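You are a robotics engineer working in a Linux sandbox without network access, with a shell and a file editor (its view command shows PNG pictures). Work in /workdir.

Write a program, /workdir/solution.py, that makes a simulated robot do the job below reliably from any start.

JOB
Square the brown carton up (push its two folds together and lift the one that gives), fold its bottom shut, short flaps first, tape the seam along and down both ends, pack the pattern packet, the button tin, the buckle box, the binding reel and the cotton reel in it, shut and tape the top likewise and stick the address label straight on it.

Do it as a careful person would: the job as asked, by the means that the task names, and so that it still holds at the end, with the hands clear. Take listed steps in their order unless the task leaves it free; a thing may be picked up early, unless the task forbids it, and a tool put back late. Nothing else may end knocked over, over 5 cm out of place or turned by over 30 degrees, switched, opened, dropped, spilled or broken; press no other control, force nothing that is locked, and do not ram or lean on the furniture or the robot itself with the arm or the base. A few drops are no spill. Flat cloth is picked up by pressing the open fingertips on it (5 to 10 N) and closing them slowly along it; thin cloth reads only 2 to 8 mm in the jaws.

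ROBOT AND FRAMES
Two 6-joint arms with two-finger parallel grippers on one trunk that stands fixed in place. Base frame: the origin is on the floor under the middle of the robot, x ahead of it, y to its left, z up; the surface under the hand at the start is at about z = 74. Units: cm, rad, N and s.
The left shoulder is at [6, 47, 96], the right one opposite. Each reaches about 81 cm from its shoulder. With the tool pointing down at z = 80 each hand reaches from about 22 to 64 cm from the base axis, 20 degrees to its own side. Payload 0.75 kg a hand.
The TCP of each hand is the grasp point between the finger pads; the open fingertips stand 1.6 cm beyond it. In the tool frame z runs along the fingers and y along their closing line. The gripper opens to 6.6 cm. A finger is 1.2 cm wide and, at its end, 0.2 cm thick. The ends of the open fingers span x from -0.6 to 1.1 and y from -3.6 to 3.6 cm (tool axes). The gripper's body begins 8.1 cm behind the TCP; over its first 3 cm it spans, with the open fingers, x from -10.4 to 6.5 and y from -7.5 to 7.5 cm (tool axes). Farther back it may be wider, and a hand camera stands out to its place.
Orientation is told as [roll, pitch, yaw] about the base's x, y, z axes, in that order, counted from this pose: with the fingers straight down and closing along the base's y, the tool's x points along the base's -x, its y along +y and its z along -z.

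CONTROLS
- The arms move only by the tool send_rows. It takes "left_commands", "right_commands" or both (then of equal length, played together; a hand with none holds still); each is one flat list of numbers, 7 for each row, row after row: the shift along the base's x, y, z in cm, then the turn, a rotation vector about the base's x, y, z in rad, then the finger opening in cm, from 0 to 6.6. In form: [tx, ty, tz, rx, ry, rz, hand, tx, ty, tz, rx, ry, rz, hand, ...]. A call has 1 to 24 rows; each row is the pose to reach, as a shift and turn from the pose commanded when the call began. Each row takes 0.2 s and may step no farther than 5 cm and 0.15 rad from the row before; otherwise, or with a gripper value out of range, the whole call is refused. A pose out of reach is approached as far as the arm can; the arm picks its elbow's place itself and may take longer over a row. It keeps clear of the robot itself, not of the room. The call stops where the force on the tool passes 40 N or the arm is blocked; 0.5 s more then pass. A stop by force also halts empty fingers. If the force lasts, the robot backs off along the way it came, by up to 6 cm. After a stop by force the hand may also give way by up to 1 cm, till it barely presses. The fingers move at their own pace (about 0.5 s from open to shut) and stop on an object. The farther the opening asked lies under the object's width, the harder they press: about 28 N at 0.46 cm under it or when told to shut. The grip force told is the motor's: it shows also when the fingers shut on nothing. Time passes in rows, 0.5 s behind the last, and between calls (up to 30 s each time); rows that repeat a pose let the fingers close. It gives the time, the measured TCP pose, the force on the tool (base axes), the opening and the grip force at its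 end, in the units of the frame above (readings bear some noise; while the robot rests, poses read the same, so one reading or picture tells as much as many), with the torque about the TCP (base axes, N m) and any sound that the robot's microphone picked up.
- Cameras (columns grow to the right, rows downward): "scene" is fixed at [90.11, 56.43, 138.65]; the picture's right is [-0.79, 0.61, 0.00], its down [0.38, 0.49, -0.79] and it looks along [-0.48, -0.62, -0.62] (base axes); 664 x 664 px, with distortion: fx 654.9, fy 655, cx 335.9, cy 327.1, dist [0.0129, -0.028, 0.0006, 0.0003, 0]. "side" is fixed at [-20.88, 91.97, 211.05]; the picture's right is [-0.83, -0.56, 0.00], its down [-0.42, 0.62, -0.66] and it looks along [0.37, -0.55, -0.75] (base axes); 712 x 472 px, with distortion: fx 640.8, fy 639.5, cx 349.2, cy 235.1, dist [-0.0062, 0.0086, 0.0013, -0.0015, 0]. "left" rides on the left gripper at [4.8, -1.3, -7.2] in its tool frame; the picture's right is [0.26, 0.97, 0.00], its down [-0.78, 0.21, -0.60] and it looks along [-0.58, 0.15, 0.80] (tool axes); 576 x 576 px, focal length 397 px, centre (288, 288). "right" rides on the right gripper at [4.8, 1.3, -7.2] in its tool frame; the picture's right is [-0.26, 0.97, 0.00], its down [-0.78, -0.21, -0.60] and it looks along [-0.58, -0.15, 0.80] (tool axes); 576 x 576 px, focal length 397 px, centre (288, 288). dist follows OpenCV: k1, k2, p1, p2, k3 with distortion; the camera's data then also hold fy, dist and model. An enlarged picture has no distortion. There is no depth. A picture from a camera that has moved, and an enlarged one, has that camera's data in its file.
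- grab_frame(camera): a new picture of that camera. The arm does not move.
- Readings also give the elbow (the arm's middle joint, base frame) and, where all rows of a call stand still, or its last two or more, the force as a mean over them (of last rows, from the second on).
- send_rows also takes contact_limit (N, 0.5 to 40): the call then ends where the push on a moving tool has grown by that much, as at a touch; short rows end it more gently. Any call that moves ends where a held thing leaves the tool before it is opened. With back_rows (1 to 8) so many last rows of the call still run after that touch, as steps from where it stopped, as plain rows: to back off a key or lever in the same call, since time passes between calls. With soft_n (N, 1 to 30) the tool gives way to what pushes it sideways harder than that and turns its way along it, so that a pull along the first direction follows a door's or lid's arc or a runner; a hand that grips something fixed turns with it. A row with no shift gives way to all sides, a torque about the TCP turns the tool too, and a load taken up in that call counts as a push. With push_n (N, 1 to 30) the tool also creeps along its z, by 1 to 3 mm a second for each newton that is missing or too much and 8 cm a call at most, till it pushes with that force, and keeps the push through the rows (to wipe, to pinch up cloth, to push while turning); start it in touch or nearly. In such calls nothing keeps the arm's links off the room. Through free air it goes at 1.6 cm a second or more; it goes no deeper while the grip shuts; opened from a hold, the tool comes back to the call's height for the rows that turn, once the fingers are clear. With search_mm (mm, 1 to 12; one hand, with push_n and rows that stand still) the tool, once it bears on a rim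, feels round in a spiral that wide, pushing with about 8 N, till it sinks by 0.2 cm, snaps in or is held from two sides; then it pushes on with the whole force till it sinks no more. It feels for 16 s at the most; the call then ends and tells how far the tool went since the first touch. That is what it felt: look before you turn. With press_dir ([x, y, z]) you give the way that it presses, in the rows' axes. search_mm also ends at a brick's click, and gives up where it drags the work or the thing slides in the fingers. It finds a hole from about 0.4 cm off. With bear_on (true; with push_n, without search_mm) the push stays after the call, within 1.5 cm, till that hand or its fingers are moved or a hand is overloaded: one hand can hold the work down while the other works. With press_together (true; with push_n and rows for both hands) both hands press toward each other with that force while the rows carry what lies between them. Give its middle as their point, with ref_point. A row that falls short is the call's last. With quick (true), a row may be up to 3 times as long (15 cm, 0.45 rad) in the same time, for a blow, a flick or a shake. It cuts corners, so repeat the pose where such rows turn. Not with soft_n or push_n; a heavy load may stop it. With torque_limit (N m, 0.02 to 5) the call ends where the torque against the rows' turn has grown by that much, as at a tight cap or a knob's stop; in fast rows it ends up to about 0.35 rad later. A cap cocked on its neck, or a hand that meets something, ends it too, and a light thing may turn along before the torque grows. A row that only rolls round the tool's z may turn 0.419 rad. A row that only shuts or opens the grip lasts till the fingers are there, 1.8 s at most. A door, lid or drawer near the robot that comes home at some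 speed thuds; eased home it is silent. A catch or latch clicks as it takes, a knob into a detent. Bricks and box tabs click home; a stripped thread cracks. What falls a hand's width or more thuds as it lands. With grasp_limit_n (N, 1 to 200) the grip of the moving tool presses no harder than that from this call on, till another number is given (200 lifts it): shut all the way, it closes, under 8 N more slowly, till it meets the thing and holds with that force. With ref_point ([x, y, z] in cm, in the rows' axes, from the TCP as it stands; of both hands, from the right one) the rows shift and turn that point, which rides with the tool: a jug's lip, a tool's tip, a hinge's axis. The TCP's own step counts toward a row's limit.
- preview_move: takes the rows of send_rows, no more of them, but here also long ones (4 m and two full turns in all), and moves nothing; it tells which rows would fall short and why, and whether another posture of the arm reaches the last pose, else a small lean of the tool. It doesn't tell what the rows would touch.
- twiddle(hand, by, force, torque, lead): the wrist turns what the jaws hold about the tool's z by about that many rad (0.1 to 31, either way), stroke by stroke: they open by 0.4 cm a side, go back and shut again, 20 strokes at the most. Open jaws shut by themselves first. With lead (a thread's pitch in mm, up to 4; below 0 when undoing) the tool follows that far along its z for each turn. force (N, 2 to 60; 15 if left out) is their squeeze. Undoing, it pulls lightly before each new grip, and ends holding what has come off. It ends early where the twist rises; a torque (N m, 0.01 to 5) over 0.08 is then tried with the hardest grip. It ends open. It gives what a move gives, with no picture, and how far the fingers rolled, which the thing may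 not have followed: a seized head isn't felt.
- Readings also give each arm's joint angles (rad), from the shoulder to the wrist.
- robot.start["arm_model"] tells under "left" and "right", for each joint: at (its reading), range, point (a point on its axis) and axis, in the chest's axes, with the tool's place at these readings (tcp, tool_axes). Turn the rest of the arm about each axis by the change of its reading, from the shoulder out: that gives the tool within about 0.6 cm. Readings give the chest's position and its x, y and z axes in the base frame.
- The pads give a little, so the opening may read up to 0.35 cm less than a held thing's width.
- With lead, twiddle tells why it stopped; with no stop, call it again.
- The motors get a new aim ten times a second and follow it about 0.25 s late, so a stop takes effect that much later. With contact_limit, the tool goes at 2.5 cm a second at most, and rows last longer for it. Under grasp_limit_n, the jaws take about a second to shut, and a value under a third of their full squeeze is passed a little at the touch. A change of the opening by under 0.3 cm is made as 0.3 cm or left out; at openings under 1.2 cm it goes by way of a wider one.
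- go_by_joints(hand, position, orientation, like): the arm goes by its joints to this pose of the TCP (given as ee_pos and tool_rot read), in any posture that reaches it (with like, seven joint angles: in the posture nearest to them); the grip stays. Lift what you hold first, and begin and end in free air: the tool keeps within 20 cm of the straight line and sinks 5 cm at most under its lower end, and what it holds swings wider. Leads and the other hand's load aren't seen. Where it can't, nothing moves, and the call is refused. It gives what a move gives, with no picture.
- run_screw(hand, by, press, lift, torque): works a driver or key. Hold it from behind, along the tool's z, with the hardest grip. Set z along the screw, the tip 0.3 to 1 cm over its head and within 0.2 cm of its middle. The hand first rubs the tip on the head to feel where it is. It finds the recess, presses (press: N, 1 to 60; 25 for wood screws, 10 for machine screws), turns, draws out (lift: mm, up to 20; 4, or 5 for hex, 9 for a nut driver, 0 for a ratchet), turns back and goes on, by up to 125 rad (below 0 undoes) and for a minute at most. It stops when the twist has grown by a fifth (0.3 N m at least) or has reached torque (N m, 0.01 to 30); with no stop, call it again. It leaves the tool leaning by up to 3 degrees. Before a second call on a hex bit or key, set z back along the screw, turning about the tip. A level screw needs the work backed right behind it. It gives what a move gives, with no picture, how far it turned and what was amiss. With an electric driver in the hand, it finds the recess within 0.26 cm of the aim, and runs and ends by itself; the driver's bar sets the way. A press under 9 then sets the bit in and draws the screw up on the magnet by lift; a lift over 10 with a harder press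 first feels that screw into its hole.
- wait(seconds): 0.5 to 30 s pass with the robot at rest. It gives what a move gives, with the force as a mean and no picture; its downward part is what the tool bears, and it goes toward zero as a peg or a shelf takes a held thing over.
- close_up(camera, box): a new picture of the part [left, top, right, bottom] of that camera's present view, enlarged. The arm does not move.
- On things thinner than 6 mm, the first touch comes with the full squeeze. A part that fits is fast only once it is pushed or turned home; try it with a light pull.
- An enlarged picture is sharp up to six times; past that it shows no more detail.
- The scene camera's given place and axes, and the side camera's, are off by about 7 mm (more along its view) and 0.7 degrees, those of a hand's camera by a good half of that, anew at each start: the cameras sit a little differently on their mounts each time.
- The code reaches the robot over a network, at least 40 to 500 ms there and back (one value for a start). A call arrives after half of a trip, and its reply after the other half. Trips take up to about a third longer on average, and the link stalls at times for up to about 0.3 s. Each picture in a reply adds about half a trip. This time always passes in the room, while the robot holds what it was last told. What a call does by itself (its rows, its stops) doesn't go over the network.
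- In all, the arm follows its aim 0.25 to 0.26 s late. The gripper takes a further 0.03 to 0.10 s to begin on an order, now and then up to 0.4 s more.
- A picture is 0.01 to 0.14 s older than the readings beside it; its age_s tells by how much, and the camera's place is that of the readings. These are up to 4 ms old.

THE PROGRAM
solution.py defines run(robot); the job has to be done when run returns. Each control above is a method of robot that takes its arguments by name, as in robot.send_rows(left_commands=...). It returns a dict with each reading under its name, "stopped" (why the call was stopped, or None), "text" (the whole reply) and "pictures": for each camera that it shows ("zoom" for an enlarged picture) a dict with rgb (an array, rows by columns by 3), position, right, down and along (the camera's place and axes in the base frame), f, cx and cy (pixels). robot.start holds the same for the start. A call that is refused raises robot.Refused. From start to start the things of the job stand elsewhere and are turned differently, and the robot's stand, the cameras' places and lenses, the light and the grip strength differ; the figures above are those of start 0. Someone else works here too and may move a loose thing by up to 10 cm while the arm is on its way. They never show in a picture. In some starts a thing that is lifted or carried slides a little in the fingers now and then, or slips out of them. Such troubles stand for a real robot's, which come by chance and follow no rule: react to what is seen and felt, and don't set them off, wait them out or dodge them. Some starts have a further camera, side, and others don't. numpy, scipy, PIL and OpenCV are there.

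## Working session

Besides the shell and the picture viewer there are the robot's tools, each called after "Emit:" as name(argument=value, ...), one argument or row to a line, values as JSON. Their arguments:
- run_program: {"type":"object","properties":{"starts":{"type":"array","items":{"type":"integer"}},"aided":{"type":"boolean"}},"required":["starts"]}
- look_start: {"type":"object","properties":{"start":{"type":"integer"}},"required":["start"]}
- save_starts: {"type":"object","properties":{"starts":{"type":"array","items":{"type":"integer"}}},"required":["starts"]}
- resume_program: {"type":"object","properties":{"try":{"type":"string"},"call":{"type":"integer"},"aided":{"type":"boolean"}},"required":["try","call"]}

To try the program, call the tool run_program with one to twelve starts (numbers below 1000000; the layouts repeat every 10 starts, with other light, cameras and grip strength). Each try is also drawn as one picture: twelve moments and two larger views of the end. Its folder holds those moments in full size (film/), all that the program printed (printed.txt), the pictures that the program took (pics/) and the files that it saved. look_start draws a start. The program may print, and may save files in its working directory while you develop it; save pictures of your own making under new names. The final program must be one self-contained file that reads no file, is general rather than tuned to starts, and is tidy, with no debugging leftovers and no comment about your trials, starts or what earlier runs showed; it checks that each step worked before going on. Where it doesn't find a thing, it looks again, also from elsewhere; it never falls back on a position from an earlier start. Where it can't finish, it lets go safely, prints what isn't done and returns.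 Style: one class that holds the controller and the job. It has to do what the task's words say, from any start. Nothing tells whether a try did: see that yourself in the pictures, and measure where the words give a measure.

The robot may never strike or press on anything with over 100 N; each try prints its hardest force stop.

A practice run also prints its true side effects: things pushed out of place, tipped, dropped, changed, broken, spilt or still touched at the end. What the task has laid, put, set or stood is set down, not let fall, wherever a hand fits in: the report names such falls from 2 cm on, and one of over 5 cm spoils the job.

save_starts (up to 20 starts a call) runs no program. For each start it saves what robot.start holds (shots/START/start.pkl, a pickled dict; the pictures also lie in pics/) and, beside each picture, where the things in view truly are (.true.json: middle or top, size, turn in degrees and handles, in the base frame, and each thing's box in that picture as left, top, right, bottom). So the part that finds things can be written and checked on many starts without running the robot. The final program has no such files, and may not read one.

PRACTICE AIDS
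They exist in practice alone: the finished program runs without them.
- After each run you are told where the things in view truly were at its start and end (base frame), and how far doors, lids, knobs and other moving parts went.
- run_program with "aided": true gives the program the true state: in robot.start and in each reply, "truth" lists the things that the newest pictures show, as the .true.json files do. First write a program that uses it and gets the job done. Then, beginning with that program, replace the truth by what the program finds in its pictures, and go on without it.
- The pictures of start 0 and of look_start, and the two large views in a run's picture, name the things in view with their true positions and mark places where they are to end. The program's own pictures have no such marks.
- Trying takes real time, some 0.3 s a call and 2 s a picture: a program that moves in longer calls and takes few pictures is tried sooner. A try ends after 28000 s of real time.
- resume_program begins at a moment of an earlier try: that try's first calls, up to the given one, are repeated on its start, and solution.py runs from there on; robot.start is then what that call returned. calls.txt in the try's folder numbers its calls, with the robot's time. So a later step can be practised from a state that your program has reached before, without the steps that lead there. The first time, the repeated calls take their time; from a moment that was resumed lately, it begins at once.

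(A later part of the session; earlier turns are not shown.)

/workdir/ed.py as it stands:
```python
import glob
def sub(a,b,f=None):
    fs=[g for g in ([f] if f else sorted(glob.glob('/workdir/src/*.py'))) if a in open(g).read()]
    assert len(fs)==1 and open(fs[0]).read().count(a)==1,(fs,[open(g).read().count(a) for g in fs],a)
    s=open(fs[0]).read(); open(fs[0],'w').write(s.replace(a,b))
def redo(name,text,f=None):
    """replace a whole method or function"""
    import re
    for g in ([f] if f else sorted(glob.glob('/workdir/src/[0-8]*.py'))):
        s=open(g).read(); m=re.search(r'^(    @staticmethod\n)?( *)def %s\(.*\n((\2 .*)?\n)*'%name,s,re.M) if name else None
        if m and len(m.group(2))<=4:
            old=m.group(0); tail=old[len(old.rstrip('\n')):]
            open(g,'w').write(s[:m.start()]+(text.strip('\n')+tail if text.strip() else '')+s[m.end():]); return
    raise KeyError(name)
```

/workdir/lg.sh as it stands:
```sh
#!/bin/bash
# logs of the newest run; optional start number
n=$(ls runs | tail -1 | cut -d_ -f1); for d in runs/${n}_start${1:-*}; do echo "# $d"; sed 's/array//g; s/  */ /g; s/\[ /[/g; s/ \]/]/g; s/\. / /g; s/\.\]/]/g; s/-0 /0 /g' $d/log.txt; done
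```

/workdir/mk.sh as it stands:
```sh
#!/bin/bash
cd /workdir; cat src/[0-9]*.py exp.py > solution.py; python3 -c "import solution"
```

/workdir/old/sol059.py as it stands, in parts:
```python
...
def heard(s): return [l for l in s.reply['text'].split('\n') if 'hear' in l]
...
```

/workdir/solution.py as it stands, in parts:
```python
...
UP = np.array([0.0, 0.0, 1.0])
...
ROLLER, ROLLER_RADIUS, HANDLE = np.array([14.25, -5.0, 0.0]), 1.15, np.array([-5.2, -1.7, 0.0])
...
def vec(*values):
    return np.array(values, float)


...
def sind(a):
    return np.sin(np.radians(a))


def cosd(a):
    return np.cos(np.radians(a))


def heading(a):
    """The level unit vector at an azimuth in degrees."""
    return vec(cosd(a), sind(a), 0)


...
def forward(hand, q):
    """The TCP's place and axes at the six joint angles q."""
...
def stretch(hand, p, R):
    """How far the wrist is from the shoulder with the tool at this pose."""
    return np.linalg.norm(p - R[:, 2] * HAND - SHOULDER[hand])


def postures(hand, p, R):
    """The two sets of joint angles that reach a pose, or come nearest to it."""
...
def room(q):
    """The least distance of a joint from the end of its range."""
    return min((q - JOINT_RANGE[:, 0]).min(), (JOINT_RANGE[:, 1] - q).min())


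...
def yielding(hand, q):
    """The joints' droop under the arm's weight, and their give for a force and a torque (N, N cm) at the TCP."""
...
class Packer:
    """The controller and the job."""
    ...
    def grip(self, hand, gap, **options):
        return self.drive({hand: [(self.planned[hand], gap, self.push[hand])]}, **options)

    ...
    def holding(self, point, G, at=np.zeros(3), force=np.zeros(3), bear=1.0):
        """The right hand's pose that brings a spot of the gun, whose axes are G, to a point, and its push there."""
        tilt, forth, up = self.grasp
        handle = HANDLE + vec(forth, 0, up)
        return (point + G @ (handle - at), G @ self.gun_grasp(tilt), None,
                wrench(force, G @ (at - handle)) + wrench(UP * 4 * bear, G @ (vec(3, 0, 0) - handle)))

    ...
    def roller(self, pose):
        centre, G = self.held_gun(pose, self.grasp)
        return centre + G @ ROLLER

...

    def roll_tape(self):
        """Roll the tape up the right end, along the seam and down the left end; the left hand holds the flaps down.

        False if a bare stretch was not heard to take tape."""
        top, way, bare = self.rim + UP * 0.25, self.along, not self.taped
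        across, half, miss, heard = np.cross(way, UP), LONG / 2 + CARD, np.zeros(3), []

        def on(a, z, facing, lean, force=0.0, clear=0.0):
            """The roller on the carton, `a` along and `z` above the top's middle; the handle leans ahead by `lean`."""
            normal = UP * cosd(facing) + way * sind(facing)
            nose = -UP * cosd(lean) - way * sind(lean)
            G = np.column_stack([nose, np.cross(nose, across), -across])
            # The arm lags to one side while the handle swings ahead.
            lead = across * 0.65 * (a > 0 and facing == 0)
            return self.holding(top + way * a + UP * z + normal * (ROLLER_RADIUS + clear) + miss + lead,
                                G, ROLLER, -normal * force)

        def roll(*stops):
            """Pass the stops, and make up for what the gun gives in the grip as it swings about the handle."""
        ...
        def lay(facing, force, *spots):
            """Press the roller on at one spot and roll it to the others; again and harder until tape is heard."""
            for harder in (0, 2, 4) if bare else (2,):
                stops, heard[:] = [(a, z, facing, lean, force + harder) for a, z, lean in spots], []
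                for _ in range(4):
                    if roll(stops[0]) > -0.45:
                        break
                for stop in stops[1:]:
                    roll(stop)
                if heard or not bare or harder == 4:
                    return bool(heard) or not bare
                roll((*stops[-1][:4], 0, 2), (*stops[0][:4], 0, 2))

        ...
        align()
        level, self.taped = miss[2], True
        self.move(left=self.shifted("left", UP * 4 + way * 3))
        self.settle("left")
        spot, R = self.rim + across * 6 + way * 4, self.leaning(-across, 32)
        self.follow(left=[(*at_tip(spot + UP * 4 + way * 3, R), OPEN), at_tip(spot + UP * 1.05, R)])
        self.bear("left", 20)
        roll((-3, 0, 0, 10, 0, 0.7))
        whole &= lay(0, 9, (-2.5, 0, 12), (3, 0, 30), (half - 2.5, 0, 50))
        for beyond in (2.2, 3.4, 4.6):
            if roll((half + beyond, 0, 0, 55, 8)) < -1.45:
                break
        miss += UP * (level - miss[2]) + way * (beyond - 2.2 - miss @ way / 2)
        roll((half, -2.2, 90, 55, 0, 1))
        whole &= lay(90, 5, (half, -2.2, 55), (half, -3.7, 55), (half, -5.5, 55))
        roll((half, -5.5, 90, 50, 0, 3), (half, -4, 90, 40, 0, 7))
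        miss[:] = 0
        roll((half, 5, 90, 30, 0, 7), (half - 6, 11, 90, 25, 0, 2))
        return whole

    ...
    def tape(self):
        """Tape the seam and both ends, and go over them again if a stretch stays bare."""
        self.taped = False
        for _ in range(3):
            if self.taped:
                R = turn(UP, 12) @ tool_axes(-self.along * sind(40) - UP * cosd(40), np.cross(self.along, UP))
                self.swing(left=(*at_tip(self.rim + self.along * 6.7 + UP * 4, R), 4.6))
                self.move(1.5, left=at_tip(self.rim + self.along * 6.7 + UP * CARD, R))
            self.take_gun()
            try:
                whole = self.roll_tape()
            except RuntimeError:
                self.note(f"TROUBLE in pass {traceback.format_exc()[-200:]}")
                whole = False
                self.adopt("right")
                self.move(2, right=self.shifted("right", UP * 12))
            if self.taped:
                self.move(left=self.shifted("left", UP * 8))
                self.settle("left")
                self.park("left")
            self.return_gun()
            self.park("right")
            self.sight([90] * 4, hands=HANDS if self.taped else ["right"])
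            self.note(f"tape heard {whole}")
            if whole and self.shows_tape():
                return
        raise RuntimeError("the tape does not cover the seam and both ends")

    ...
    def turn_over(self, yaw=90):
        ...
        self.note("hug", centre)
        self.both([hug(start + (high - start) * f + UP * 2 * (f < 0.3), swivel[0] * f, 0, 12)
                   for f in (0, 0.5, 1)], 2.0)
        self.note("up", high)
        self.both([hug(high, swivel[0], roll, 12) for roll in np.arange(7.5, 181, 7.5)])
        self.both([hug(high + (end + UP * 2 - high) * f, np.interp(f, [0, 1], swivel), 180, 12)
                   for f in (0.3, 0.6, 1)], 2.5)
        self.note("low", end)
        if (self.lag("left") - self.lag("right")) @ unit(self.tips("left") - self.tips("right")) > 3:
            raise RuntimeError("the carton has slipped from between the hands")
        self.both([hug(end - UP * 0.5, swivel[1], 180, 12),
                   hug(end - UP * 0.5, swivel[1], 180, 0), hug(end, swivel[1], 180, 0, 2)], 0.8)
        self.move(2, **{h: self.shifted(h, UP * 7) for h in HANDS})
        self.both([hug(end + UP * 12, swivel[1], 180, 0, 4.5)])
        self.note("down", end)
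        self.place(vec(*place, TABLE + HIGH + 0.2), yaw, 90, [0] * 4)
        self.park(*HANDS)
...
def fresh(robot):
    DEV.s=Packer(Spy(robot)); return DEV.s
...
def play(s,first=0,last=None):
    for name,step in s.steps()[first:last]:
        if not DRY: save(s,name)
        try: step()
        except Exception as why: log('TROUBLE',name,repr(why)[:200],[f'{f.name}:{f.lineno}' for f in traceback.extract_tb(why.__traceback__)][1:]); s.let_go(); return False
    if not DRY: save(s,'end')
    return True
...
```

```bash
cd /workdir && export PYTHONPATH=/workdir:$PYTHONPATH && cp -r src old/src080 && cat > /tmp/e.py <<'EOF'
from ed import *
sub('''    def roll_tape(self):
        """Roll the tape up the right end, along the seam and down the left end; the left hand holds the flaps down.

        False if a bare stretch was not heard to take tape."""
''','''    def roll_tape(self, gently):
        """Roll the tape up the right end, along the seam and down the left end; the left hand holds the flaps down.

        Gently, the handle stays steep, which spares a weak grip. False if a bare stretch is not heard to take tape."""
''')
sub('''lead = across * 0.65 * (a > 0 and facing == 0)''','''lead = across * np.interp(lean, [12, 30], [0, 0.65]) * (facing == 0)''')
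sub('''for harder in (0, 2, 4) if bare else (2,):
                stops, heard[:] = [(a, z, facing, lean, force + harder) for a, z, lean in spots], []
''','''for harder in (0, 2, 4) if bare else (0,) if gently else (2,):
                rise = 0.25 * harder * (facing < 0)
                stops, heard[:] = [(a, z + rise, facing, lean, force + harder) for a, z, lean in spots], []
''')
sub('''        whole &= lay(0, 9, (-2.5, 0, 12), (3, 0, 30), (half - 2.5, 0, 50))
        for beyond in (2.2, 3.4, 4.6):
            if roll((half + beyond, 0, 0, 55, 8)) < -1.45:
                break
        miss += UP * (level - miss[2]) + way * (beyond - 2.2 - miss @ way / 2)
        roll((half, -2.2, 90, 55, 0, 1))
        whole &= lay(90, 5, (half, -2.2, 55), (half, -3.7, 55), (half, -5.5, 55))
''','''        leans, below = ((15, 25, 35), 1.6) if gently else ((30, 50, 55), 2.2)
        whole &= lay(0, 9, (-2.5, 0, 12), (3, 0, leans[0]), (half - 2.5, 0, leans[1]))
        for beyond in (2.2, 3.4, 4.6):
            if roll((half + beyond, 0, 0, leans[2], 8)) < -1.45:
                break
        miss += UP * (level - miss[2]) + way * (beyond - 2.2 - miss @ way / 2)
        roll((half, -below, 90, 55, 0, 1))
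        whole &= lay(90, 5, (half, -below, 55), (half, -3.7, 55), (half, -5.5, 55))
''')
sub('''        self.taped = False
        for _ in range(3):
''','''        self.taped = False
        for gently in (True, False, True, False):
''')
sub("whole = self.roll_tape()","whole = self.roll_tape(gently)")
EOF
python3 /tmp/e.py; cp exp.py old/exp080.py; cat > exp.py <<'EOF'
def run(robot):
    global SHOTS
    SHOTS=False
    s=fresh(robot)
    play(s,0,4)
EOF
./mk.sh; python3 - <<'EOF'
from solution import *
s=Packer.__new__(Packer); s.grasp=vec(52,0,0)
for top in (vec(38.5,-5,91.8),vec(40,-6,84.5)):
  way=heading(150); across=np.cross(way,UP)
  for a,lean in ((3,15),(8.85,25),(13.5,35),(13.5,55)):
    nose=-UP*cosd(lean)-way*sind(lean); G=np.column_stack([nose,np.cross(nose,across),-across])
    r=[]
    for f in (0,8):
        p,R,_,w=s.holding(top+way*a+UP*1.15,G,ROLLER,-UP*f)
        q=postures('right',p,R)[0]; dq=yielding('right',q)[1]@w
        r.append(s.roller(forward('right',q+dq)))
    d=r[1]-r[0]
    print(a,lean,'drop',np.round([d@way,d@across,d[2]],2),'q',q.round(2),'room',round(room(q),2),'stretch',round(stretch('right',p,R),1))
EOF
sed -i 's/self.tips("right")) > 3:/self.tips("right")) > 30:/' solution.py; timeout 500 python3 dry.py q 2>&1 | tail -40; ./mk.sh
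```

```text
3 15 drop [ 0.3 -0.9 -2.2] q [ 1.1  0.1  1.3 -0.3  1.   0. ] room 1.07 stretch 51.4
8.85 25 drop [ 0.6 -0.8 -2.2] q [ 1.4  0.2  1.3 -0.6  1.1  0.3] room 0.99 stretch 52.2
13.5 35 drop [ 0.8 -0.7 -2.3] q [ 1.6  0.4  1.1 -0.8  1.3  0.4] room 0.83 stretch 54.4
13.5 55 drop [ 0.9 -0.5 -2.6] q [ 1.7  0.6  1.  -1.1  1.5  0.4] room 0.6 stretch 55.9
3 15 drop [ 0.3 -1.2 -2.2] q [ 1.1  0.1  1.6 -0.3  0.8  0.1] room 1.07 stretch 47.1
8.85 25 drop [ 0.4 -1.  -2.2] q [ 1.3  0.2  1.5 -0.7  0.9  0.4] room 1.0 stretch 47.8
13.5 35 drop [ 0.6 -0.9 -2.3] q [ 1.6  0.4  1.4 -0.9  1.1  0.6] room 0.85 stretch 50.2
13.5 55 drop [ 0.8 -0.8 -2.6] q [ 1.7  0.6  1.2 -1.1  1.4  0.6] room 0.6 stretch 52.6
start 0
  call 60 fold_long:1289  HANDS 1.4 apart
  tilts 
  calls 121 time 245
start 1
  tilts 
  calls 126 time 258
start 2
  tilts 
  calls 126 time 259
start 3
  tilts 
  calls 126 time 258
start 4
  tilts 
  calls 126 time 260
start 5
  call 25 fold_short:1180  HANDS 1.5 apart
  tilts 
  calls 121 time 246
start 6
  tilts 
  calls 126 time 259
start 7
  tilts 
  calls 126 time 258
start 8
  tilts 
  calls 126 time 259
start 9
  tilts 
  calls 127 time 263
```

```bash
cd /workdir; grep -c "> 30:" solution.py
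```

```text
0
```

Emit:
run_program(
  starts=[245,247,235,250,193,207,252,244],
  aided=true,
)

```text
start 245: the program ran to its end; ended at 354 s after 212 calls; force stops 0; side effects: none; picture: runs/081_start245/film.png
truly, at the start (base frame, cm): brown carton middle [37.2, 15.5, 74.2], turned -90.0 degrees; pattern packet middle [43.7, 44.4, 75.9], turned 98.0 degrees; brown carton inside top [32.7, 15.5, 81.8], turned -90.0 degrees; button tin middle [53.2, 40.4, 76.1], turned 94.0 degrees; buckle box middle [52.6, 49.4, 76.0], turned 86.0 degrees; binding reel middle [61.7, 41.0, 76.0], turned 94.0 degrees; cotton reel middle [61.2, 50.0, 77.4], turned 94.0 degrees; address label middle [51.3, -39.7, 82.4], turned -91.0 degrees; brown carton back bottom flap middle [28.2, 0.5, 75.1], turned to 0.0 degrees (shut 90.0, open 0.0); brown carton back wall middle [37.1, 0.5, 75.1], turned to 178.0 degrees (shut 90.0, open 0.0); brown carton front bottom flap middle [28.3, 15.5, 74.2], turned to 0.0 degrees (shut 90.0, open 0.0); brown carton left bottom flap middle [28.7, 19.0, 74.8], turned to 0.0 degrees (shut 90.0, open 0.0); brown carton left wall middle [37.2, 19.0, 74.8], turned to 2.0 degrees (shut 90.0, open 0.0); brown carton back top flap middle [46.0, 0.4, 75.1], turned to 0.0 degrees (shut 90.0, open 0.0); brown carton front top flap middle [46.1, 15.4, 74.2], turned to 0.0 degrees (shut 90.0, open 0.0); brown carton left top flap middle [45.7, 18.9, 74.8], turned to 0.0 degrees (shut 90.0, open 0.0)
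truly, at the end (base frame, cm): brown carton middle [34.9, -12.2, 86.6], turned -29.0 degrees; pattern packet middle [43.7, 44.4, 75.9], turned 98.0 degrees; brown carton inside top [38.6, -5.5, 91.1], turned -29.0 degrees; button tin middle [53.2, 40.4, 76.1], turned 94.0 degrees; buckle box middle [52.6, 49.4, 76.0], turned 86.0 degrees; binding reel middle [61.7, 41.0, 76.0], turned 94.0 degrees; cotton reel middle [61.2, 50.0, 77.4], turned 94.0 degrees; address label middle [51.3, -39.7, 82.4], turned -91.0 degrees; label feeder middle [53.9, -39.8, 78.6], turned -91.0 degrees; packing tool board middle [48.8, -32.9, 74.4], turned -91.0 degrees; goods board middle [54.5, 45.0, 74.4], turned 94.0 degrees; red tape gun middle [48.6, -26.7, 77.8], turned 10.0 degrees
truly, parts that move: brown carton back bottom flap turns from 90 (shut) to 0 (open) degrees: 0 at the start, -6 to 90.3 on the way, 90.3 at the end; brown carton back wall turns from 90 (shut) to 0 (open) degrees: 178 at the start, 45 to 178 on the way, 92.5 at the end; brown carton front bottom flap turns from 90 (shut) to 0 (open) degrees: 0 at the start, 0 to 90.3 on the way, 90.2 at the end; brown carton left bottom flap turns from 90 (shut) to 0 (open) degrees: 0 at the start, 0 to 127.7 on the way, 90 at the end; brown carton left wall turns from 90 (shut) to 0 (open) degrees: 2 at the start, 2 to 135 on the way, 87.5 at the end; brown carton back top flap turns from 90 (shut) to 0 (open) degrees: 0 at the start, -2.5 to 1.6 on the way, 1.3 at the end; brown carton front top flap turns from 90 (shut) to 0 (open) degrees: 0 at the start, -0.1 to 4.6 on the way, 0.5 at the end; brown carton left top flap turns from 90 (shut) to 0 (open) degrees: 0 at the start, 0 to 0 on the way, 0 at the end

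start 247: the program ran to its end; ended at 353 s after 215 calls; force stops 0; side effects: none; picture: runs/081_start247/film.png
truly, at the start (base frame, cm): brown carton middle [39.0, 0.1, 74.2], turned -99.0 degrees; pattern packet middle [54.8, 49.2, 75.9], turned -7.0 degrees; brown carton inside top [34.6, 0.8, 81.8], turned -99.0 degrees; button tin middle [48.7, 41.0, 76.1], turned -11.0 degrees; buckle box middle [57.6, 39.4, 76.0], turned -19.0 degrees; binding reel middle [47.2, 32.6, 76.0], turned -11.0 degrees; cotton reel middle [56.0, 30.9, 77.4], turned -11.0 degrees; address label middle [46.8, -48.1, 82.4], turned -90.0 degrees; brown carton back wall middle [36.7, -14.7, 75.1], turned to 178.0 degrees (shut 90.0, open 0.0); brown carton back bottom flap middle [27.9, -13.3, 75.1], turned to 0.0 degrees (shut 90.0, open 0.0); brown carton front bottom flap middle [30.2, 1.5, 74.2], turned to 0.0 degrees (shut 90.0, open 0.0); brown carton left wall middle [39.5, 3.6, 74.8], turned to 2.0 degrees (shut 90.0, open 0.0); brown carton left bottom flap middle [31.1, 4.9, 74.8], turned to 0.0 degrees (shut 90.0, open 0.0); brown carton back top flap middle [45.5, -16.0, 75.1], turned to 0.0 degrees (shut 90.0, open 0.0); brown carton front top flap middle [47.7, -1.2, 74.2], turned to 0.0 degrees (shut 90.0, open 0.0); brown carton left top flap middle [47.9, 2.3, 74.8], turned to 0.0 degrees (shut 90.0, open 0.0)
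truly, at the end (base frame, cm): brown carton middle [36.1, -12.1, 86.6], turned -26.0 degrees; pattern packet middle [54.8, 49.2, 75.9], turned -7.0 degrees; brown carton inside top [39.4, -5.2, 91.1], turned -26.0 degrees; button tin middle [48.7, 41.0, 76.1], turned -11.0 degrees; buckle box middle [57.6, 39.4, 76.0], turned -19.0 degrees; binding reel middle [47.2, 32.6, 76.0], turned -11.0 degrees; cotton reel middle [56.0, 30.9, 77.4], turned -11.0 degrees; address label middle [46.8, -48.1, 82.4], turned -90.0 degrees; label feeder middle [49.4, -48.2, 78.6], turned -90.0 degrees; packing tool board middle [44.4, -41.3, 74.4], turned -90.0 degrees; red tape gun middle [44.4, -35.4, 77.8], turned 8.0 degrees; goods board middle [52.9, 38.6, 74.4], turned -11.0 degrees
truly, parts that move: brown carton back wall turns from 90 (shut) to 0 (open) degrees: 178 at the start, 45 to 178 on the way, 92.2 at the end; brown carton back bottom flap turns from 90 (shut) to 0 (open) degrees: 0 at the start, -5.9 to 90.3 on the way, 90.3 at the end; brown carton front bottom flap turns from 90 (shut) to 0 (open) degrees: 0 at the start, -1.9 to 90.4 on the way, 90.2 at the end; brown carton left wall turns from 90 (shut) to 0 (open) degrees: 2 at the start, 2 to 135 on the way, 87.8 at the end; brown carton left bottom flap turns from 90 (shut) to 0 (open) degrees: 0 at the start, 0 to 127.1 on the way, 90 at the end; brown carton back top flap turns from 90 (shut) to 0 (open) degrees: 0 at the start, -4.8 to 1.5 on the way, 1.5 at the end; brown carton front top flap turns from 90 (shut) to 0 (open) degrees: 0 at the start, 0 to 3 on the way, 0.1 at the end; brown carton left top flap turns from 90 (shut) to 0 (open) degrees: 0 at the start, 0 to 0 on the way, 0 at the end

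start 235: the program ran to its end; ended at 391 s after 217 calls; force stops 0; side effects: none; picture: runs/081_start235/film.png
truly, at the start (base frame, cm): brown carton middle [37.2, 15.5, 74.2], turned -90.0 degrees; pattern packet middle [43.7, 44.4, 75.9], turned 98.0 degrees; brown carton inside top [32.7, 15.5, 81.8], turned -90.0 degrees; button tin middle [53.2, 40.4, 76.1], turned 94.0 degrees; buckle box middle [52.6, 49.4, 76.0], turned 86.0 degrees; binding reel middle [61.7, 41.0, 76.0], turned 94.0 degrees; cotton reel middle [61.2, 50.0, 77.4], turned 94.0 degrees; address label middle [51.3, -39.7, 82.4], turned -91.0 degrees; brown carton back bottom flap middle [28.2, 0.5, 75.1], turned to 0.0 degrees (shut 90.0, open 0.0); brown carton back wall middle [37.1, 0.5, 75.1], turned to 178.0 degrees (shut 90.0, open 0.0); brown carton front bottom flap middle [28.3, 15.5, 74.2], turned to 0.0 degrees (shut 90.0, open 0.0); brown carton left bottom flap middle [28.7, 19.0, 74.8], turned to 0.0 degrees (shut 90.0, open 0.0); brown carton back top flap middle [46.0, 0.4, 75.1], turned to 0.0 degrees (shut 90.0, open 0.0); brown carton left wall middle [37.2, 19.0, 74.8], turned to 2.0 degrees (shut 90.0, open 0.0); brown carton front top flap middle [46.1, 15.4, 74.2], turned to 0.0 degrees (shut 90.0, open 0.0); brown carton left top flap middle [45.7, 18.9, 74.8], turned to 0.0 degrees (shut 90.0, open 0.0)
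truly, at the end (base frame, cm): brown carton middle [34.7, -12.0, 86.6], turned -31.0 degrees; pattern packet middle [43.7, 44.4, 75.9], turned 98.0 degrees; brown carton inside top [38.7, -5.4, 91.1], turned -31.0 degrees; button tin middle [53.2, 40.4, 76.1], turned 94.0 degrees; buckle box middle [52.6, 49.4, 76.0], turned 86.0 degrees; binding reel middle [61.7, 41.0, 76.0], turned 94.0 degrees; cotton reel middle [61.2, 50.0, 77.4], turned 94.0 degrees; address label middle [51.3, -39.7, 82.4], turned -91.0 degrees; label feeder middle [53.9, -39.8, 78.6], turned -91.0 degrees; goods board middle [54.5, 45.0, 74.4], turned 94.0 degrees; packing tool board middle [48.8, -32.9, 74.4], turned -91.0 degrees; red tape gun middle [48.7, -27.0, 77.8], turned 11.0 degrees
truly, parts that move: brown carton back bottom flap turns from 90 (shut) to 0 (open) degrees: 0 at the start, -6 to 90.3 on the way, 90.3 at the end; brown carton back wall turns from 90 (shut) to 0 (open) degrees: 178 at the start, 45 to 178 on the way, 92.6 at the end; brown carton front bottom flap turns from 90 (shut) to 0 (open) degrees: 0 at the start, -1.9 to 90.3 on the way, 90.3 at the end; brown carton left bottom flap turns from 90 (shut) to 0 (open) degrees: 0 at the start, 0 to 127.5 on the way, 90 at the end; brown carton back top flap turns from 90 (shut) to 0 (open) degrees: 0 at the start, -2.9 to 1.5 on the way, 1.5 at the end; brown carton left wall turns from 90 (shut) to 0 (open) degrees: 2 at the start, 2 to 135 on the way, 87.4 at the end; brown carton front top flap turns from 90 (shut) to 0 (open) degrees: 0 at the start, -0.3 to 6.2 on the way, 0.2 at the end; brown carton left top flap turns from 90 (shut) to 0 (open) degrees: 0 at the start, 0 to 0 on the way, 0 at the end

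start 250: the program ran to its end; ended at 386 s after 211 calls; force stops 0; side effects: none; picture: runs/081_start250/film.png
truly, at the start (base frame, cm): brown carton middle [40.7, -2.8, 74.2], turned -97.0 degrees; pattern packet middle [46.2, 17.1, 75.9], turned -180.0 degrees; brown carton inside top [36.2, -2.3, 81.8], turned -97.0 degrees; button tin middle [51.3, 26.0, 76.1], turned 176.0 degrees; buckle box middle [42.3, 26.6, 76.0], turned 168.0 degrees; binding reel middle [51.9, 34.6, 76.0], turned 176.0 degrees; cotton reel middle [42.9, 35.2, 77.4], turned 176.0 degrees; address label middle [48.9, -53.2, 82.4], turned -94.0 degrees; brown carton front bottom flap middle [31.8, -1.8, 74.2], turned to 0.0 degrees (shut 90.0, open 0.0); brown carton left bottom flap middle [32.6, 1.6, 74.8], turned to 0.0 degrees (shut 90.0, open 0.0); brown carton back bottom flap middle [30.1, -16.7, 75.1], turned to 0.0 degrees (shut 90.0, open 0.0); brown carton left wall middle [41.1, 0.6, 74.8], turned to 2.0 degrees (shut 90.0, open 0.0); brown carton back wall middle [39.0, -17.7, 75.1], turned to 178.0 degrees (shut 90.0, open 0.0); brown carton front top flap middle [49.5, -3.9, 74.2], turned to 0.0 degrees (shut 90.0, open 0.0); brown carton left top flap middle [49.5, -0.3, 74.8], turned to 0.0 degrees (shut 90.0, open 0.0); goods board middle [46.9, 27.9, 74.4], turned 176.0 degrees
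truly, at the end (base frame, cm): brown carton middle [35.5, -11.6, 86.6], turned -29.0 degrees; pattern packet middle [46.2, 17.1, 75.9], turned -180.0 degrees; brown carton inside top [39.3, -4.9, 91.1], turned -29.0 degrees; button tin middle [51.3, 26.0, 76.1], turned 176.0 degrees; buckle box middle [42.3, 26.6, 76.0], turned 168.0 degrees; binding reel middle [51.9, 34.6, 76.0], turned 176.0 degrees; cotton reel middle [42.9, 35.2, 77.4], turned 176.0 degrees; address label middle [48.9, -53.2, 82.4], turned -94.0 degrees; label feeder middle [51.5, -53.4, 78.6], turned -94.0 degrees; red tape gun middle [47.3, -40.4, 77.8], turned 2.0 degrees; packing tool board middle [47.0, -46.2, 74.4], turned -94.0 degrees; goods board middle [46.9, 27.9, 74.4], turned 176.0 degrees
truly, parts that move: brown carton front bottom flap turns from 90 (shut) to 0 (open) degrees: 0 at the start, -0.5 to 90.3 on the way, 90.3 at the end; brown carton left bottom flap turns from 90 (shut) to 0 (open) degrees: 0 at the start, 0 to 127.5 on the way, 90 at the end; brown carton back bottom flap turns from 90 (shut) to 0 (open) degrees: 0 at the start, -6 to 90.3 on the way, 90.3 at the end; brown carton left wall turns from 90 (shut) to 0 (open) degrees: 2 at the start, 2 to 135 on the way, 87.4 at the end; brown carton back wall turns from 90 (shut) to 0 (open) degrees: 178 at the start, 45 to 178 on the way, 92.6 at the end; brown carton front top flap turns from 90 (shut) to 0 (open) degrees: 0 at the start, -0.1 to 7.8 on the way, -0.1 at the end; brown carton left top flap turns from 90 (shut) to 0 (open) degrees: 0 at the start, 0 to 1.1 on the way, 0.9 at the end; brown carton back top flap turns from 90 (shut) to 0 (open) degrees: 0 at the start, -5.2 to 0.7 on the way, 0.7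 at the end

start 193: the program ran to its end; ended at 380 s after 215 calls; force stops 0; side effects: none; picture: runs/081_start193/film.png
truly, at the start (base frame, cm): brown carton middle [43.0, 3.5, 74.2], turned -90.0 degrees; pattern packet middle [67.8, 29.9, 75.9], turned -129.0 degrees; brown carton inside top [38.5, 3.5, 81.8], turned -90.0 degrees; button tin middle [64.1, 39.5, 76.1], turned -133.0 degrees; buckle box middle [58.0, 32.9, 76.0], turned -141.0 degrees; binding reel middle [57.8, 45.4, 76.0], turned -133.0 degrees; cotton reel middle [51.7, 38.8, 77.4], turned -133.0 degrees; address label middle [47.5, -45.8, 82.4], turned -90.0 degrees; brown carton front bottom flap middle [34.1, 3.5, 74.2], turned to 0.0 degrees (shut 90.0, open 0.0); brown carton left bottom flap middle [34.5, 7.0, 74.8], turned to 0.0 degrees (shut 90.0, open 0.0); brown carton back bottom flap middle [34.1, -11.5, 75.1], turned to 0.0 degrees (shut 90.0, open 0.0); brown carton left wall middle [43.0, 7.0, 74.8], turned to 2.0 degrees (shut 90.0, open 0.0); brown carton back wall middle [43.0, -11.5, 75.1], turned to 178.0 degrees (shut 90.0, open 0.0); brown carton front top flap middle [51.9, 3.5, 74.2], turned to 0.0 degrees (shut 90.0, open 0.0); brown carton left top flap middle [51.5, 7.0, 74.8], turned to 0.0 degrees (shut 90.0, open 0.0); brown carton back top flap middle [51.9, -11.5, 75.1], turned to 0.0 degrees (shut 90.0, open 0.0)
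truly, at the end (base frame, cm): brown carton middle [35.6, -12.0, 86.6], turned -29.0 degrees; pattern packet middle [67.8, 29.9, 75.9], turned -129.0 degrees; brown carton inside top [39.3, -5.2, 91.1], turned -29.0 degrees; button tin middle [64.1, 39.5, 76.1], turned -133.0 degrees; buckle box middle [58.0, 32.9, 76.0], turned -141.0 degrees; binding reel middle [57.8, 45.4, 76.0], turned -133.0 degrees; cotton reel middle [51.7, 38.8, 77.4], turned -133.0 degrees; address label middle [47.5, -45.8, 82.4], turned -90.0 degrees; label feeder middle [50.1, -45.8, 78.6], turned -90.0 degrees; packing tool board middle [45.0, -39.0, 74.4], turned -90.0 degrees; red tape gun middle [44.9, -33.0, 77.8], turned 11.0 degrees
truly, parts that move: brown carton front bottom flap turns from 90 (shut) to 0 (open) degrees: 0 at the start, -1 to 90.3 on the way, 90.2 at the end; brown carton left bottom flap turns from 90 (shut) to 0 (open) degrees: 0 at the start, 0 to 127.2 on the way, 90 at the end; brown carton back bottom flap turns from 90 (shut) to 0 (open) degrees: 0 at the start, -6.2 to 90.3 on the way, 90.3 at the end; brown carton left wall turns from 90 (shut) to 0 (open) degrees: 2 at the start, 2 to 135 on the way, 87.4 at the end; brown carton back wall turns from 90 (shut) to 0 (open) degrees: 178 at the start, 45 to 178 on the way, 92.6 at the end; brown carton front top flap turns from 90 (shut) to 0 (open) degrees: 0 at the start, 0 to 6.8 on the way, 0.3 at the end; brown carton left top flap turns from 90 (shut) to 0 (open) degrees: 0 at the start, 0 to 0 on the way, 0 at the end; brown carton back top flap turns from 90 (shut) to 0 (open) degrees: 0 at the start, -3.9 to 1.4 on the way, 1.4 at the end

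start 207: the program ran to its end; ended at 437 s after 211 calls; force stops 0; side effects: none; picture: runs/081_start207/film.png
truly, at the start (base frame, cm): brown carton middle [39.0, 0.1, 74.2], turned -99.0 degrees; pattern packet middle [54.8, 49.2, 75.9], turned -7.0 degrees; brown carton inside top [34.6, 0.8, 81.8], turned -99.0 degrees; button tin middle [48.7, 41.0, 76.1], turned -11.0 degrees; buckle box middle [57.6, 39.4, 76.0], turned -19.0 degrees; binding reel middle [47.2, 32.6, 76.0], turned -11.0 degrees; cotton reel middle [56.0, 30.9, 77.4], turned -11.0 degrees; address label middle [46.8, -48.1, 82.4], turned -90.0 degrees; brown carton front bottom flap middle [30.2, 1.5, 74.2], turned to 0.0 degrees (shut 90.0, open 0.0); brown carton left wall middle [39.5, 3.6, 74.8], turned to 2.0 degrees (shut 90.0, open 0.0); brown carton back wall middle [36.7, -14.7, 75.1], turned to 178.0 degrees (shut 90.0, open 0.0); brown carton left bottom flap middle [31.1, 4.9, 74.8], turned to 0.0 degrees (shut 90.0, open 0.0); brown carton back bottom flap middle [27.9, -13.3, 75.1], turned to 0.0 degrees (shut 90.0, open 0.0); brown carton front top flap middle [47.7, -1.2, 74.2], turned to 0.0 degrees (shut 90.0, open 0.0); brown carton left top flap middle [47.9, 2.3, 74.8], turned to 0.0 degrees (shut 90.0, open 0.0); brown carton back top flap middle [45.5, -16.0, 75.1], turned to 0.0 degrees (shut 90.0, open 0.0)
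truly, at the end (base frame, cm): brown carton middle [35.1, -12.4, 86.6], turned -30.0 degrees; pattern packet middle [54.8, 49.2, 75.9], turned -7.0 degrees; brown carton inside top [38.9, -5.7, 91.1], turned -30.0 degrees; button tin middle [48.7, 41.0, 76.1], turned -11.0 degrees; buckle box middle [57.6, 39.4, 76.0], turned -19.0 degrees; binding reel middle [47.2, 32.6, 76.0], turned -11.0 degrees; cotton reel middle [56.0, 30.9, 77.4], turned -11.0 degrees; address label middle [46.8, -48.1, 82.4], turned -90.0 degrees; label feeder middle [49.4, -48.2, 78.6], turned -90.0 degrees; packing tool board middle [44.4, -41.3, 74.4], turned -90.0 degrees; red tape gun middle [44.3, -35.6, 77.8], turned 7.0 degrees; goods board middle [52.9, 38.6, 74.4], turned -11.0 degrees
truly, parts that move: brown carton front bottom flap turns from 90 (shut) to 0 (open) degrees: 0 at the start, -2.6 to 90.3 on the way, 90.2 at the end; brown carton left wall turns from 90 (shut) to 0 (open) degrees: 2 at the start, 2 to 135 on the way, 87.4 at the end; brown carton back wall turns from 90 (shut) to 0 (open) degrees: 178 at the start, 45 to 178 on the way, 92.6 at the end; brown carton left bottom flap turns from 90 (shut) to 0 (open) degrees: 0 at the start, 0 to 127.2 on the way, 90 at the end; brown carton back bottom flap turns from 90 (shut) to 0 (open) degrees: 0 at the start, -6.2 to 90.3 on the way, 90.3 at the end; brown carton front top flap turns from 90 (shut) to 0 (open) degrees: 0 at the start, -0.3 to 1.5 on the way, 0.3 at the end; brown carton left top flap turns from 90 (shut) to 0 (open) degrees: 0 at the start, 0 to 0 on the way, 0 at the end; brown carton back top flap turns from 90 (shut) to 0 (open) degrees: 0 at the start, -3.1 to 2 on the way, 1.7 at the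 end

start 252: the program ran to its end; ended at 434 s after 211 calls; force stops 0; side effects: none; picture: runs/081_start252/film.png
truly, at the start (base frame, cm): brown carton middle [33.8, 10.2, 74.2], turned -79.0 degrees; pattern packet middle [55.6, 39.4, 75.9], turned -146.0 degrees; brown carton inside top [29.5, 9.4, 81.8], turned -79.0 degrees; button tin middle [54.9, 49.6, 76.1], turned -150.0 degrees; buckle box middle [47.1, 45.0, 76.0], turned -158.0 degrees; binding reel middle [50.5, 57.0, 76.0], turned -150.0 degrees; cotton reel middle [42.7, 52.4, 77.4], turned -150.0 degrees; address label middle [42.4, -40.0, 82.4], turned -95.0 degrees; brown carton front bottom flap middle [25.1, 8.5, 74.2], turned to 0.0 degrees (shut 90.0, open 0.0); brown carton back bottom flap middle [28.0, -6.2, 75.1], turned to 0.0 degrees (shut 90.0, open 0.0); brown carton left bottom flap middle [24.8, 12.0, 74.8], turned to 0.0 degrees (shut 90.0, open 0.0); brown carton back wall middle [36.7, -4.5, 75.1], turned to 178.0 degrees (shut 90.0, open 0.0); brown carton left wall middle [33.1, 13.7, 74.8], turned to 2.0 degrees (shut 90.0, open 0.0); brown carton front top flap middle [42.5, 12.0, 74.2], turned to 0.0 degrees (shut 90.0, open 0.0); brown carton left top flap middle [41.5, 15.3, 74.8], turned to 0.0 degrees (shut 90.0, open 0.0); brown carton back top flap middle [45.4, -2.7, 75.1], turned to 0.0 degrees (shut 90.0, open 0.0)
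truly, at the end (base frame, cm): brown carton middle [35.0, -12.6, 86.6], turned -30.0 degrees; pattern packet middle [55.6, 39.4, 75.9], turned -146.0 degrees; brown carton inside top [38.9, -6.0, 91.1], turned -30.0 degrees; button tin middle [54.9, 49.6, 76.1], turned -150.0 degrees; buckle box middle [47.1, 45.0, 76.0], turned -158.0 degrees; binding reel middle [50.5, 57.0, 76.0], turned -150.0 degrees; cotton reel middle [42.7, 52.4, 77.4], turned -150.0 degrees; address label middle [42.4, -40.0, 82.4], turned -95.0 degrees; label feeder middle [44.9, -40.2, 78.6], turned -95.0 degrees; goods board middle [50.2, 48.7, 74.4], turned -150.0 degrees; packing tool board middle [40.5, -33.0, 74.4], turned -95.0 degrees; red tape gun middle [41.1, -26.9, 77.8], turned 4.0 degrees
truly, parts that move: brown carton front bottom flap turns from 90 (shut) to 0 (open) degrees: 0 at the start, -2.5 to 90.3 on the way, 90.2 at the end; brown carton back bottom flap turns from 90 (shut) to 0 (open) degrees: 0 at the start, -6.4 to 90.3 on the way, 90.3 at the end; brown carton left bottom flap turns from 90 (shut) to 0 (open) degrees: 0 at the start, 0 to 127.6 on the way, 90 at the end; brown carton back wall turns from 90 (shut) to 0 (open) degrees: 178 at the start, 45 to 178 on the way, 92.6 at the end; brown carton left wall turns from 90 (shut) to 0 (open) degrees: 2 at the start, 2 to 135 on the way, 87.4 at the end; brown carton front top flap turns from 90 (shut) to 0 (open) degrees: 0 at the start, -0.1 to 1.4 on the way, 0.3 at the end; brown carton left top flap turns from 90 (shut) to 0 (open) degrees: 0 at the start, 0 to 0 on the way, 0 at the end; brown carton back top flap turns from 90 (shut) to 0 (open) degrees: 0 at the start, -3.4 to 1.4 on the way, 1.4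 at the end

start 244: the program ran to its end; ended at 415 s after 211 calls; force stops 0; side effects: none; picture: runs/081_start244/film.png
truly, at the start (base frame, cm): brown carton middle [42.8, 3.5, 74.2], turned -68.0 degrees; pattern packet middle [40.3, 42.8, 75.9], turned 75.0 degrees; brown carton inside top [38.7, 1.8, 81.8], turned -68.0 degrees; button tin middle [47.5, 35.6, 76.1], turned 71.0 degrees; buckle box middle [50.5, 44.1, 76.0], turned 63.0 degrees; binding reel middle [55.7, 32.8, 76.0], turned 71.0 degrees; cotton reel middle [58.6, 41.3, 77.4], turned 71.0 degrees; address label middle [48.9, -46.9, 82.4], turned -93.0 degrees; brown carton left bottom flap middle [33.6, 3.6, 74.8], turned to 0.0 degrees (shut 90.0, open 0.0); brown carton front bottom flap middle [34.6, 0.2, 74.2], turned to 0.0 degrees (shut 90.0, open 0.0); brown carton back bottom flap middle [40.1, -13.7, 75.1], turned to 0.0 degrees (shut 90.0, open 0.0); brown carton left wall middle [41.5, 6.8, 74.8], turned to 2.0 degrees (shut 90.0, open 0.0); brown carton back wall middle [48.4, -10.4, 75.1], turned to 178.0 degrees (shut 90.0, open 0.0); goods board middle [50.5, 39.3, 74.4], turned 71.0 degrees; brown carton left top flap middle [49.4, 9.9, 74.8], turned to 0.0 degrees (shut 90.0, open 0.0); brown carton front top flap middle [51.1, 6.8, 74.2], turned to 0.0 degrees (shut 90.0, open 0.0)
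truly, at the end (base frame, cm): brown carton middle [35.7, -12.1, 86.6], turned -28.0 degrees; pattern packet middle [40.3, 42.8, 75.9], turned 75.0 degrees; brown carton inside top [39.4, -5.3, 91.1], turned -28.0 degrees; button tin middle [47.5, 35.6, 76.1], turned 71.0 degrees; buckle box middle [50.5, 44.1, 76.0], turned 63.0 degrees; binding reel middle [55.7, 32.8, 76.0], turned 71.0 degrees; cotton reel middle [58.6, 41.3, 77.4], turned 71.0 degrees; address label middle [48.9, -46.9, 82.4], turned -93.0 degrees; label feeder middle [51.5, -47.0, 78.6], turned -93.0 degrees; packing tool board middle [46.7, -40.0, 74.4], turned -93.0 degrees; red tape gun middle [46.9, -33.8, 77.8], turned 9.0 degrees; goods board middle [50.5, 39.3, 74.4], turned 71.0 degrees
truly, parts that move: brown carton left bottom flap turns from 90 (shut) to 0 (open) degrees: 0 at the start, 0 to 127.3 on the way, 90 at the end; brown carton front bottom flap turns from 90 (shut) to 0 (open) degrees: 0 at the start, -0.8 to 90.3 on the way, 90.2 at the end; brown carton back bottom flap turns from 90 (shut) to 0 (open) degrees: 0 at the start, -6.8 to 90.3 on the way, 90.3 at the end; brown carton left wall turns from 90 (shut) to 0 (open) degrees: 2 at the start, 2 to 135 on the way, 87.4 at the end; brown carton back wall turns from 90 (shut) to 0 (open) degrees: 178 at the start, 45 to 178 on the way, 92.6 at the end; brown carton left top flap turns from 90 (shut) to 0 (open) degrees: 0 at the start, 0 to 0 on the way, 0 at the end; brown carton front top flap turns from 90 (shut) to 0 (open) degrees: 0 at the start, 0 to 7.5 on the way, 0.1 at the end; brown carton back top flap turns from 90 (shut) to 0 (open) degrees: 0 at the start, -4.4 to 1.5 on the way, 1.5 at the end
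```

```bash
cd /workdir; python3 t79.py | grep -E "^081" | cut -c1-200; python3 t79.py | grep -E "^R 081" | cut -c5-230; ./lg.sh | grep -E "^# runs|MOVED|TROUBLE|!!" | cut -c1-150; ./lg.sh 247 | grep roller | tail -16 | cut -c1-170
```

```text
081_start193 0 T ................... -2:-0.3/0 2:-0.2/1 7:-0.3/5 | leg -0.3 -0.1 -0.0 +0.1 +0.0
081_start207 0 T ................... -2:-0.5/-1 3:-0.1/0 9:+0.0/1 | leg -0.2 -0.2 -0.3 -0.7 -0.7
081_start235 0 T ................... -2:-0.1/-0 3:-0.0/-0 9:+0.2/0 | leg -0.3 -0.1 +0.2 -0.1 +0.0
081_start244 0 T ................... -2:-0.0/0 3:+0.0/-0 9:+0.0/1 | leg -0.2 -0.1 -0.2 -0.2 -0.4 -0.2
081_start245 0 T ................... -3:+0.1/-0 2:+0.5/0 7:+0.4/3 | leg +0.4 +0.6 +0.5 +0.4 +0.3
081_start247 0 T ................... -2:+0.1/-1 2:+0.0/0 7:+0.4/5 | leg +0.4 +0.3 +0.4 +0.4 +0.2
081_start250 0 T ................... -3:-0.7/1 -3:-0.7/0 1:-0.7/3 7:-1.2/6 11:-0.9/7 | leg -1.4 -1.0 -1.1 -1.1 -1.1 -1.1
081_start252 0 T ................... -2:-0.4/0 3:-0.7/0 9:-0.3/0 | leg -0.5 -0.5 -0.5 -0.6 -0.7 -0.5
1_start193 0 T -5.7/0/-0.0 -6.2/4/0.7 -6.3/6/1.1 -4.9*/6/1.1 -2.5/6/1.0 || miss 0.3 0.2 -0.4 || L -2.4/-2/-1.3 -2.3*/-5/-2.2 -1.6/-6/-2.3 -3.9*/-6/-2.3 -5.7*/-6/-2.2
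1_start207 0 T -4.6*/4/1.4 -4.7/5/1.6 -3.2*/6/1.6 -1.0*/6/1.6 || miss -0.8 -0.7 -0.8 || L -1.8/-2/-1.2 -1.8/-6/-2.5 -0.9*/-6/-2.6 -3.3*/-7/-2.6 -5.1*/-8/-2.6
1_start235 0 T -4.5*/2/0.6 -4.5/3/0.9 -2.8*/4/1.2 -1.1*/5/1.5 || miss -0.6 -0.7 -0.8 || L -1.5/-1/-1.2 -1.3*/-5/-2.2 -0.8/-6/-2.6 -2.6*/-6/-2.6 -4.7*/-6/-2.6
1_start244 0 T -4.7*/2/0.7 -4.8/4/0.9 -3.7*/5/1.6 -1.1*/6/1.7 || miss -0.4 -0.5 -0.5 || L -1.3/-1/-1.1 -0.8*/-3/-2.0 -0.7/-6/-2.6 -0.4/-6/-2.6 -2.7*/-6/-2.6 -4.6*/-6/-2.6
1_start245 0 T -5.3/3/1.2 -5.6*/6/2.3 -5.6/6/2.1 -4.6/6/2.3 -1.9*/7/2.3 || miss 0.0 -0.1 -0.4 || L -1.3/0/0.4 -2.2/-5/-0.9 -1.7*/-7/-1.2 -3.2*/-6/-1.4 -5.3*/-6/-1.4
1_start247 0 T -5.6/3/0.9 -6.0/6/1.7 -6.0/6/1.5 -5.0*/6/1.7 -2.2*/6/1.7 || miss -0.2 -0.4 -0.9 || L -2.4/-2/-1.1 -2.2*/-6/-2.3 -1.5/-6/-2.4 -3.7*/-6/-2.6 -5.4/-6/-2.5
1_start250 0 T -6.6/4/0.8 -6.6/6/1.3 -5.3*/6/1.4 -3.0/6/1.3 || miss -0.2 -0.2 -0.2 -0.9 -1.3 || L -2.8/-1/-0.0 -2.1/-3/-1.3 -1.8*/-6/-2.3 -1.5/-6/-2.4 -3.4*/-6/-2.5 -5.3*/-7/-2.5
1_start252 0 T -4.7*/3/0.9 -5.0/5/1.6 -5.0/6/1.9 -3.8*/6/1.9 -1.5*/6/1.9 || miss -0.3 -0.4 -0.4 || L -1.3/-1/-1.0 -1.3*/-5/-1.9 -1.0/-6/-2.4 -0.8/-8/-2.6 -3.0*/-7/-2.6 -4.7*/-8/-2.6
# runs/081_start193
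 MOVED #76 brown carton [41.8 9.6 74.2] [39.1 9.9 76.3] near19
 !! #190 roll:1483 heard:snap
 MOVED #191 brown carton [35.5 -13 86.6] [35.6 -12 86.6] near19
# runs/081_start207
 MOVED #70 brown carton [41.1 7.6 74.2] [38.5 7.8 76.2] near20
 !! #185 roll:1483 heard:snap
# runs/081_start235
 !! #192 roll:1483 heard:snap
# runs/081_start244
 MOVED #70 brown carton [38.7 9.3 74.2] [36 9.2 76.3] near20
 !! #186 roll:1483 heard:snap
# runs/081_start245
 !! #186 roll:1483 heard:snap
# runs/081_start247
 MOVED #73 brown carton [40.6 5.8 74.2] [38 6.3 76.4] near20
 !! #190 roll:1483 heard:snap
# runs/081_start250
 !! #186 roll:1483 heard:snap
# runs/081_start252
 MOVED #65 brown carton [39.9 8.3 76.3] [40.2 8.1 74.2] near20
 MOVED #71 brown carton [40.2 8.1 74.2] [37.5 8.1 76.3] near19
 !! #186 roll:1483 heard:snap
#170 roller [-10.1 0.4 1] miss [0.5 -0.3 -0.2] F [6 4 13] rip TRUE[-9.7 0 1.1] swing[0.7 -3.7 -0.8] lean0 cant3,1
#171 roller [-7.8 0.1 0.9] miss [0.5 -0.4 -0.2] F [6 3 11] rip TRUE[-7.3 -0.1 1] swing[0.6 -3.3 -0.9] lean8 cant2,2
#172 roller [-4 0.2 0.9] miss [0.5 -0.4 -0.3] F [6 4 12] rip TRUE[-3.5 -0.1 1] swing[0.7 -3.6 -0.8] lean10 cant2,2
#178 roller [-2.9 -0.4 1.3] miss [0.5 -0.2 -0.3] F [-5 -4 -10] TRUE[-2.7 -0.4 1.3] swing[0.3 -1.9 -0.4] lean10 cant1,1
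#179 roller [-2.8 0.2 1] miss [0.5 -0.3 -0.2] F [3 -1 9] TRUE[-2.4 0.1 1] swing[0.4 -2.1 -0.8] lean12 cant1,1
#180 roller [2.3 0.2 0.8] miss [0.5 -0.4 -0.4] F [4 4 11] rip TRUE[2.3 0 1] swing[0.4 -2.2 0.5] lean17 cant1,2
#181 roller [8.1 0.2 0.4] miss [0.5 -0.5 -0.9] F [0 -8 2] rip, rip TRUE[7 0.4 1] swing[0.1 -0.6 4.9] lean31 cant1,1
#182 roller [14.7 -0.7 -2.2] miss [0.5 -0.2 -2.3] F [2 -11 -7] rip TRUE[15.1 -0.5 -2.1] swing[0.2 -1.2 -0.2] lean34 cant2,3
#183 roller [13.7 -0.1 -2.4] miss [0.3 -0.1 -0.3] F [2 -9 -5] TRUE[14.2 0 -2.3] swing[0.2 -1.3 -0.5] lean55 cant1,2
#184 roller [11.4 -0.1 -1.9] miss [-1.1 -0.1 0.9] F [-6 15 -4] TRUE[12.4 0.4 -2.4] swing[0.1 -0.6 -2.4] lean53 cant1,2
#185 roller [10.4 -0.1 -0.9] miss [-2.3 -0.1 1.8] F [-6 14 -4] rip TRUE[12.4 0.3 -2.2] swing[0.1 -0.7 -6.3] lean50 cant1,2
#186 roller [10.1 0.2 -0.1] miss [-2.4 -0.2 1.9] F [-7 15 -5] TRUE[12.4 0.4 -1.5] swing[0.2 -1 -6.4] lean49 cant1,2
#187 roller [10 -0.1 -2.3] miss [-2.6 -0.1 2] F [-6 4 -1] rip TRUE[12.4 0.4 -3.7] swing[0.1 -0.3 -6.3] lean49 cant1,1
#188 roller [10 -0.1 -4] miss [-2.5 -0.1 1.9] F [-7 4 0] TRUE[12.4 0.2 -5.4] swing[0.2 -1.3 -6.3] lean49 cant1,2
#189 roller [16.7 0 -2.3] miss [-2.5 -0.1 1.9] F [-1 1 -7] TRUE[19.4 0.4 -3.2] swing[0.3 -1.4 -6.3] lean34 cant1,3
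#190 roller [8.2 0 10.5] miss [0 0 0] F [0 4 -6] snap TRUE[11 0.6 10.1] swing[0.1 -0.3 -6.3] lean19 cant0,2
```

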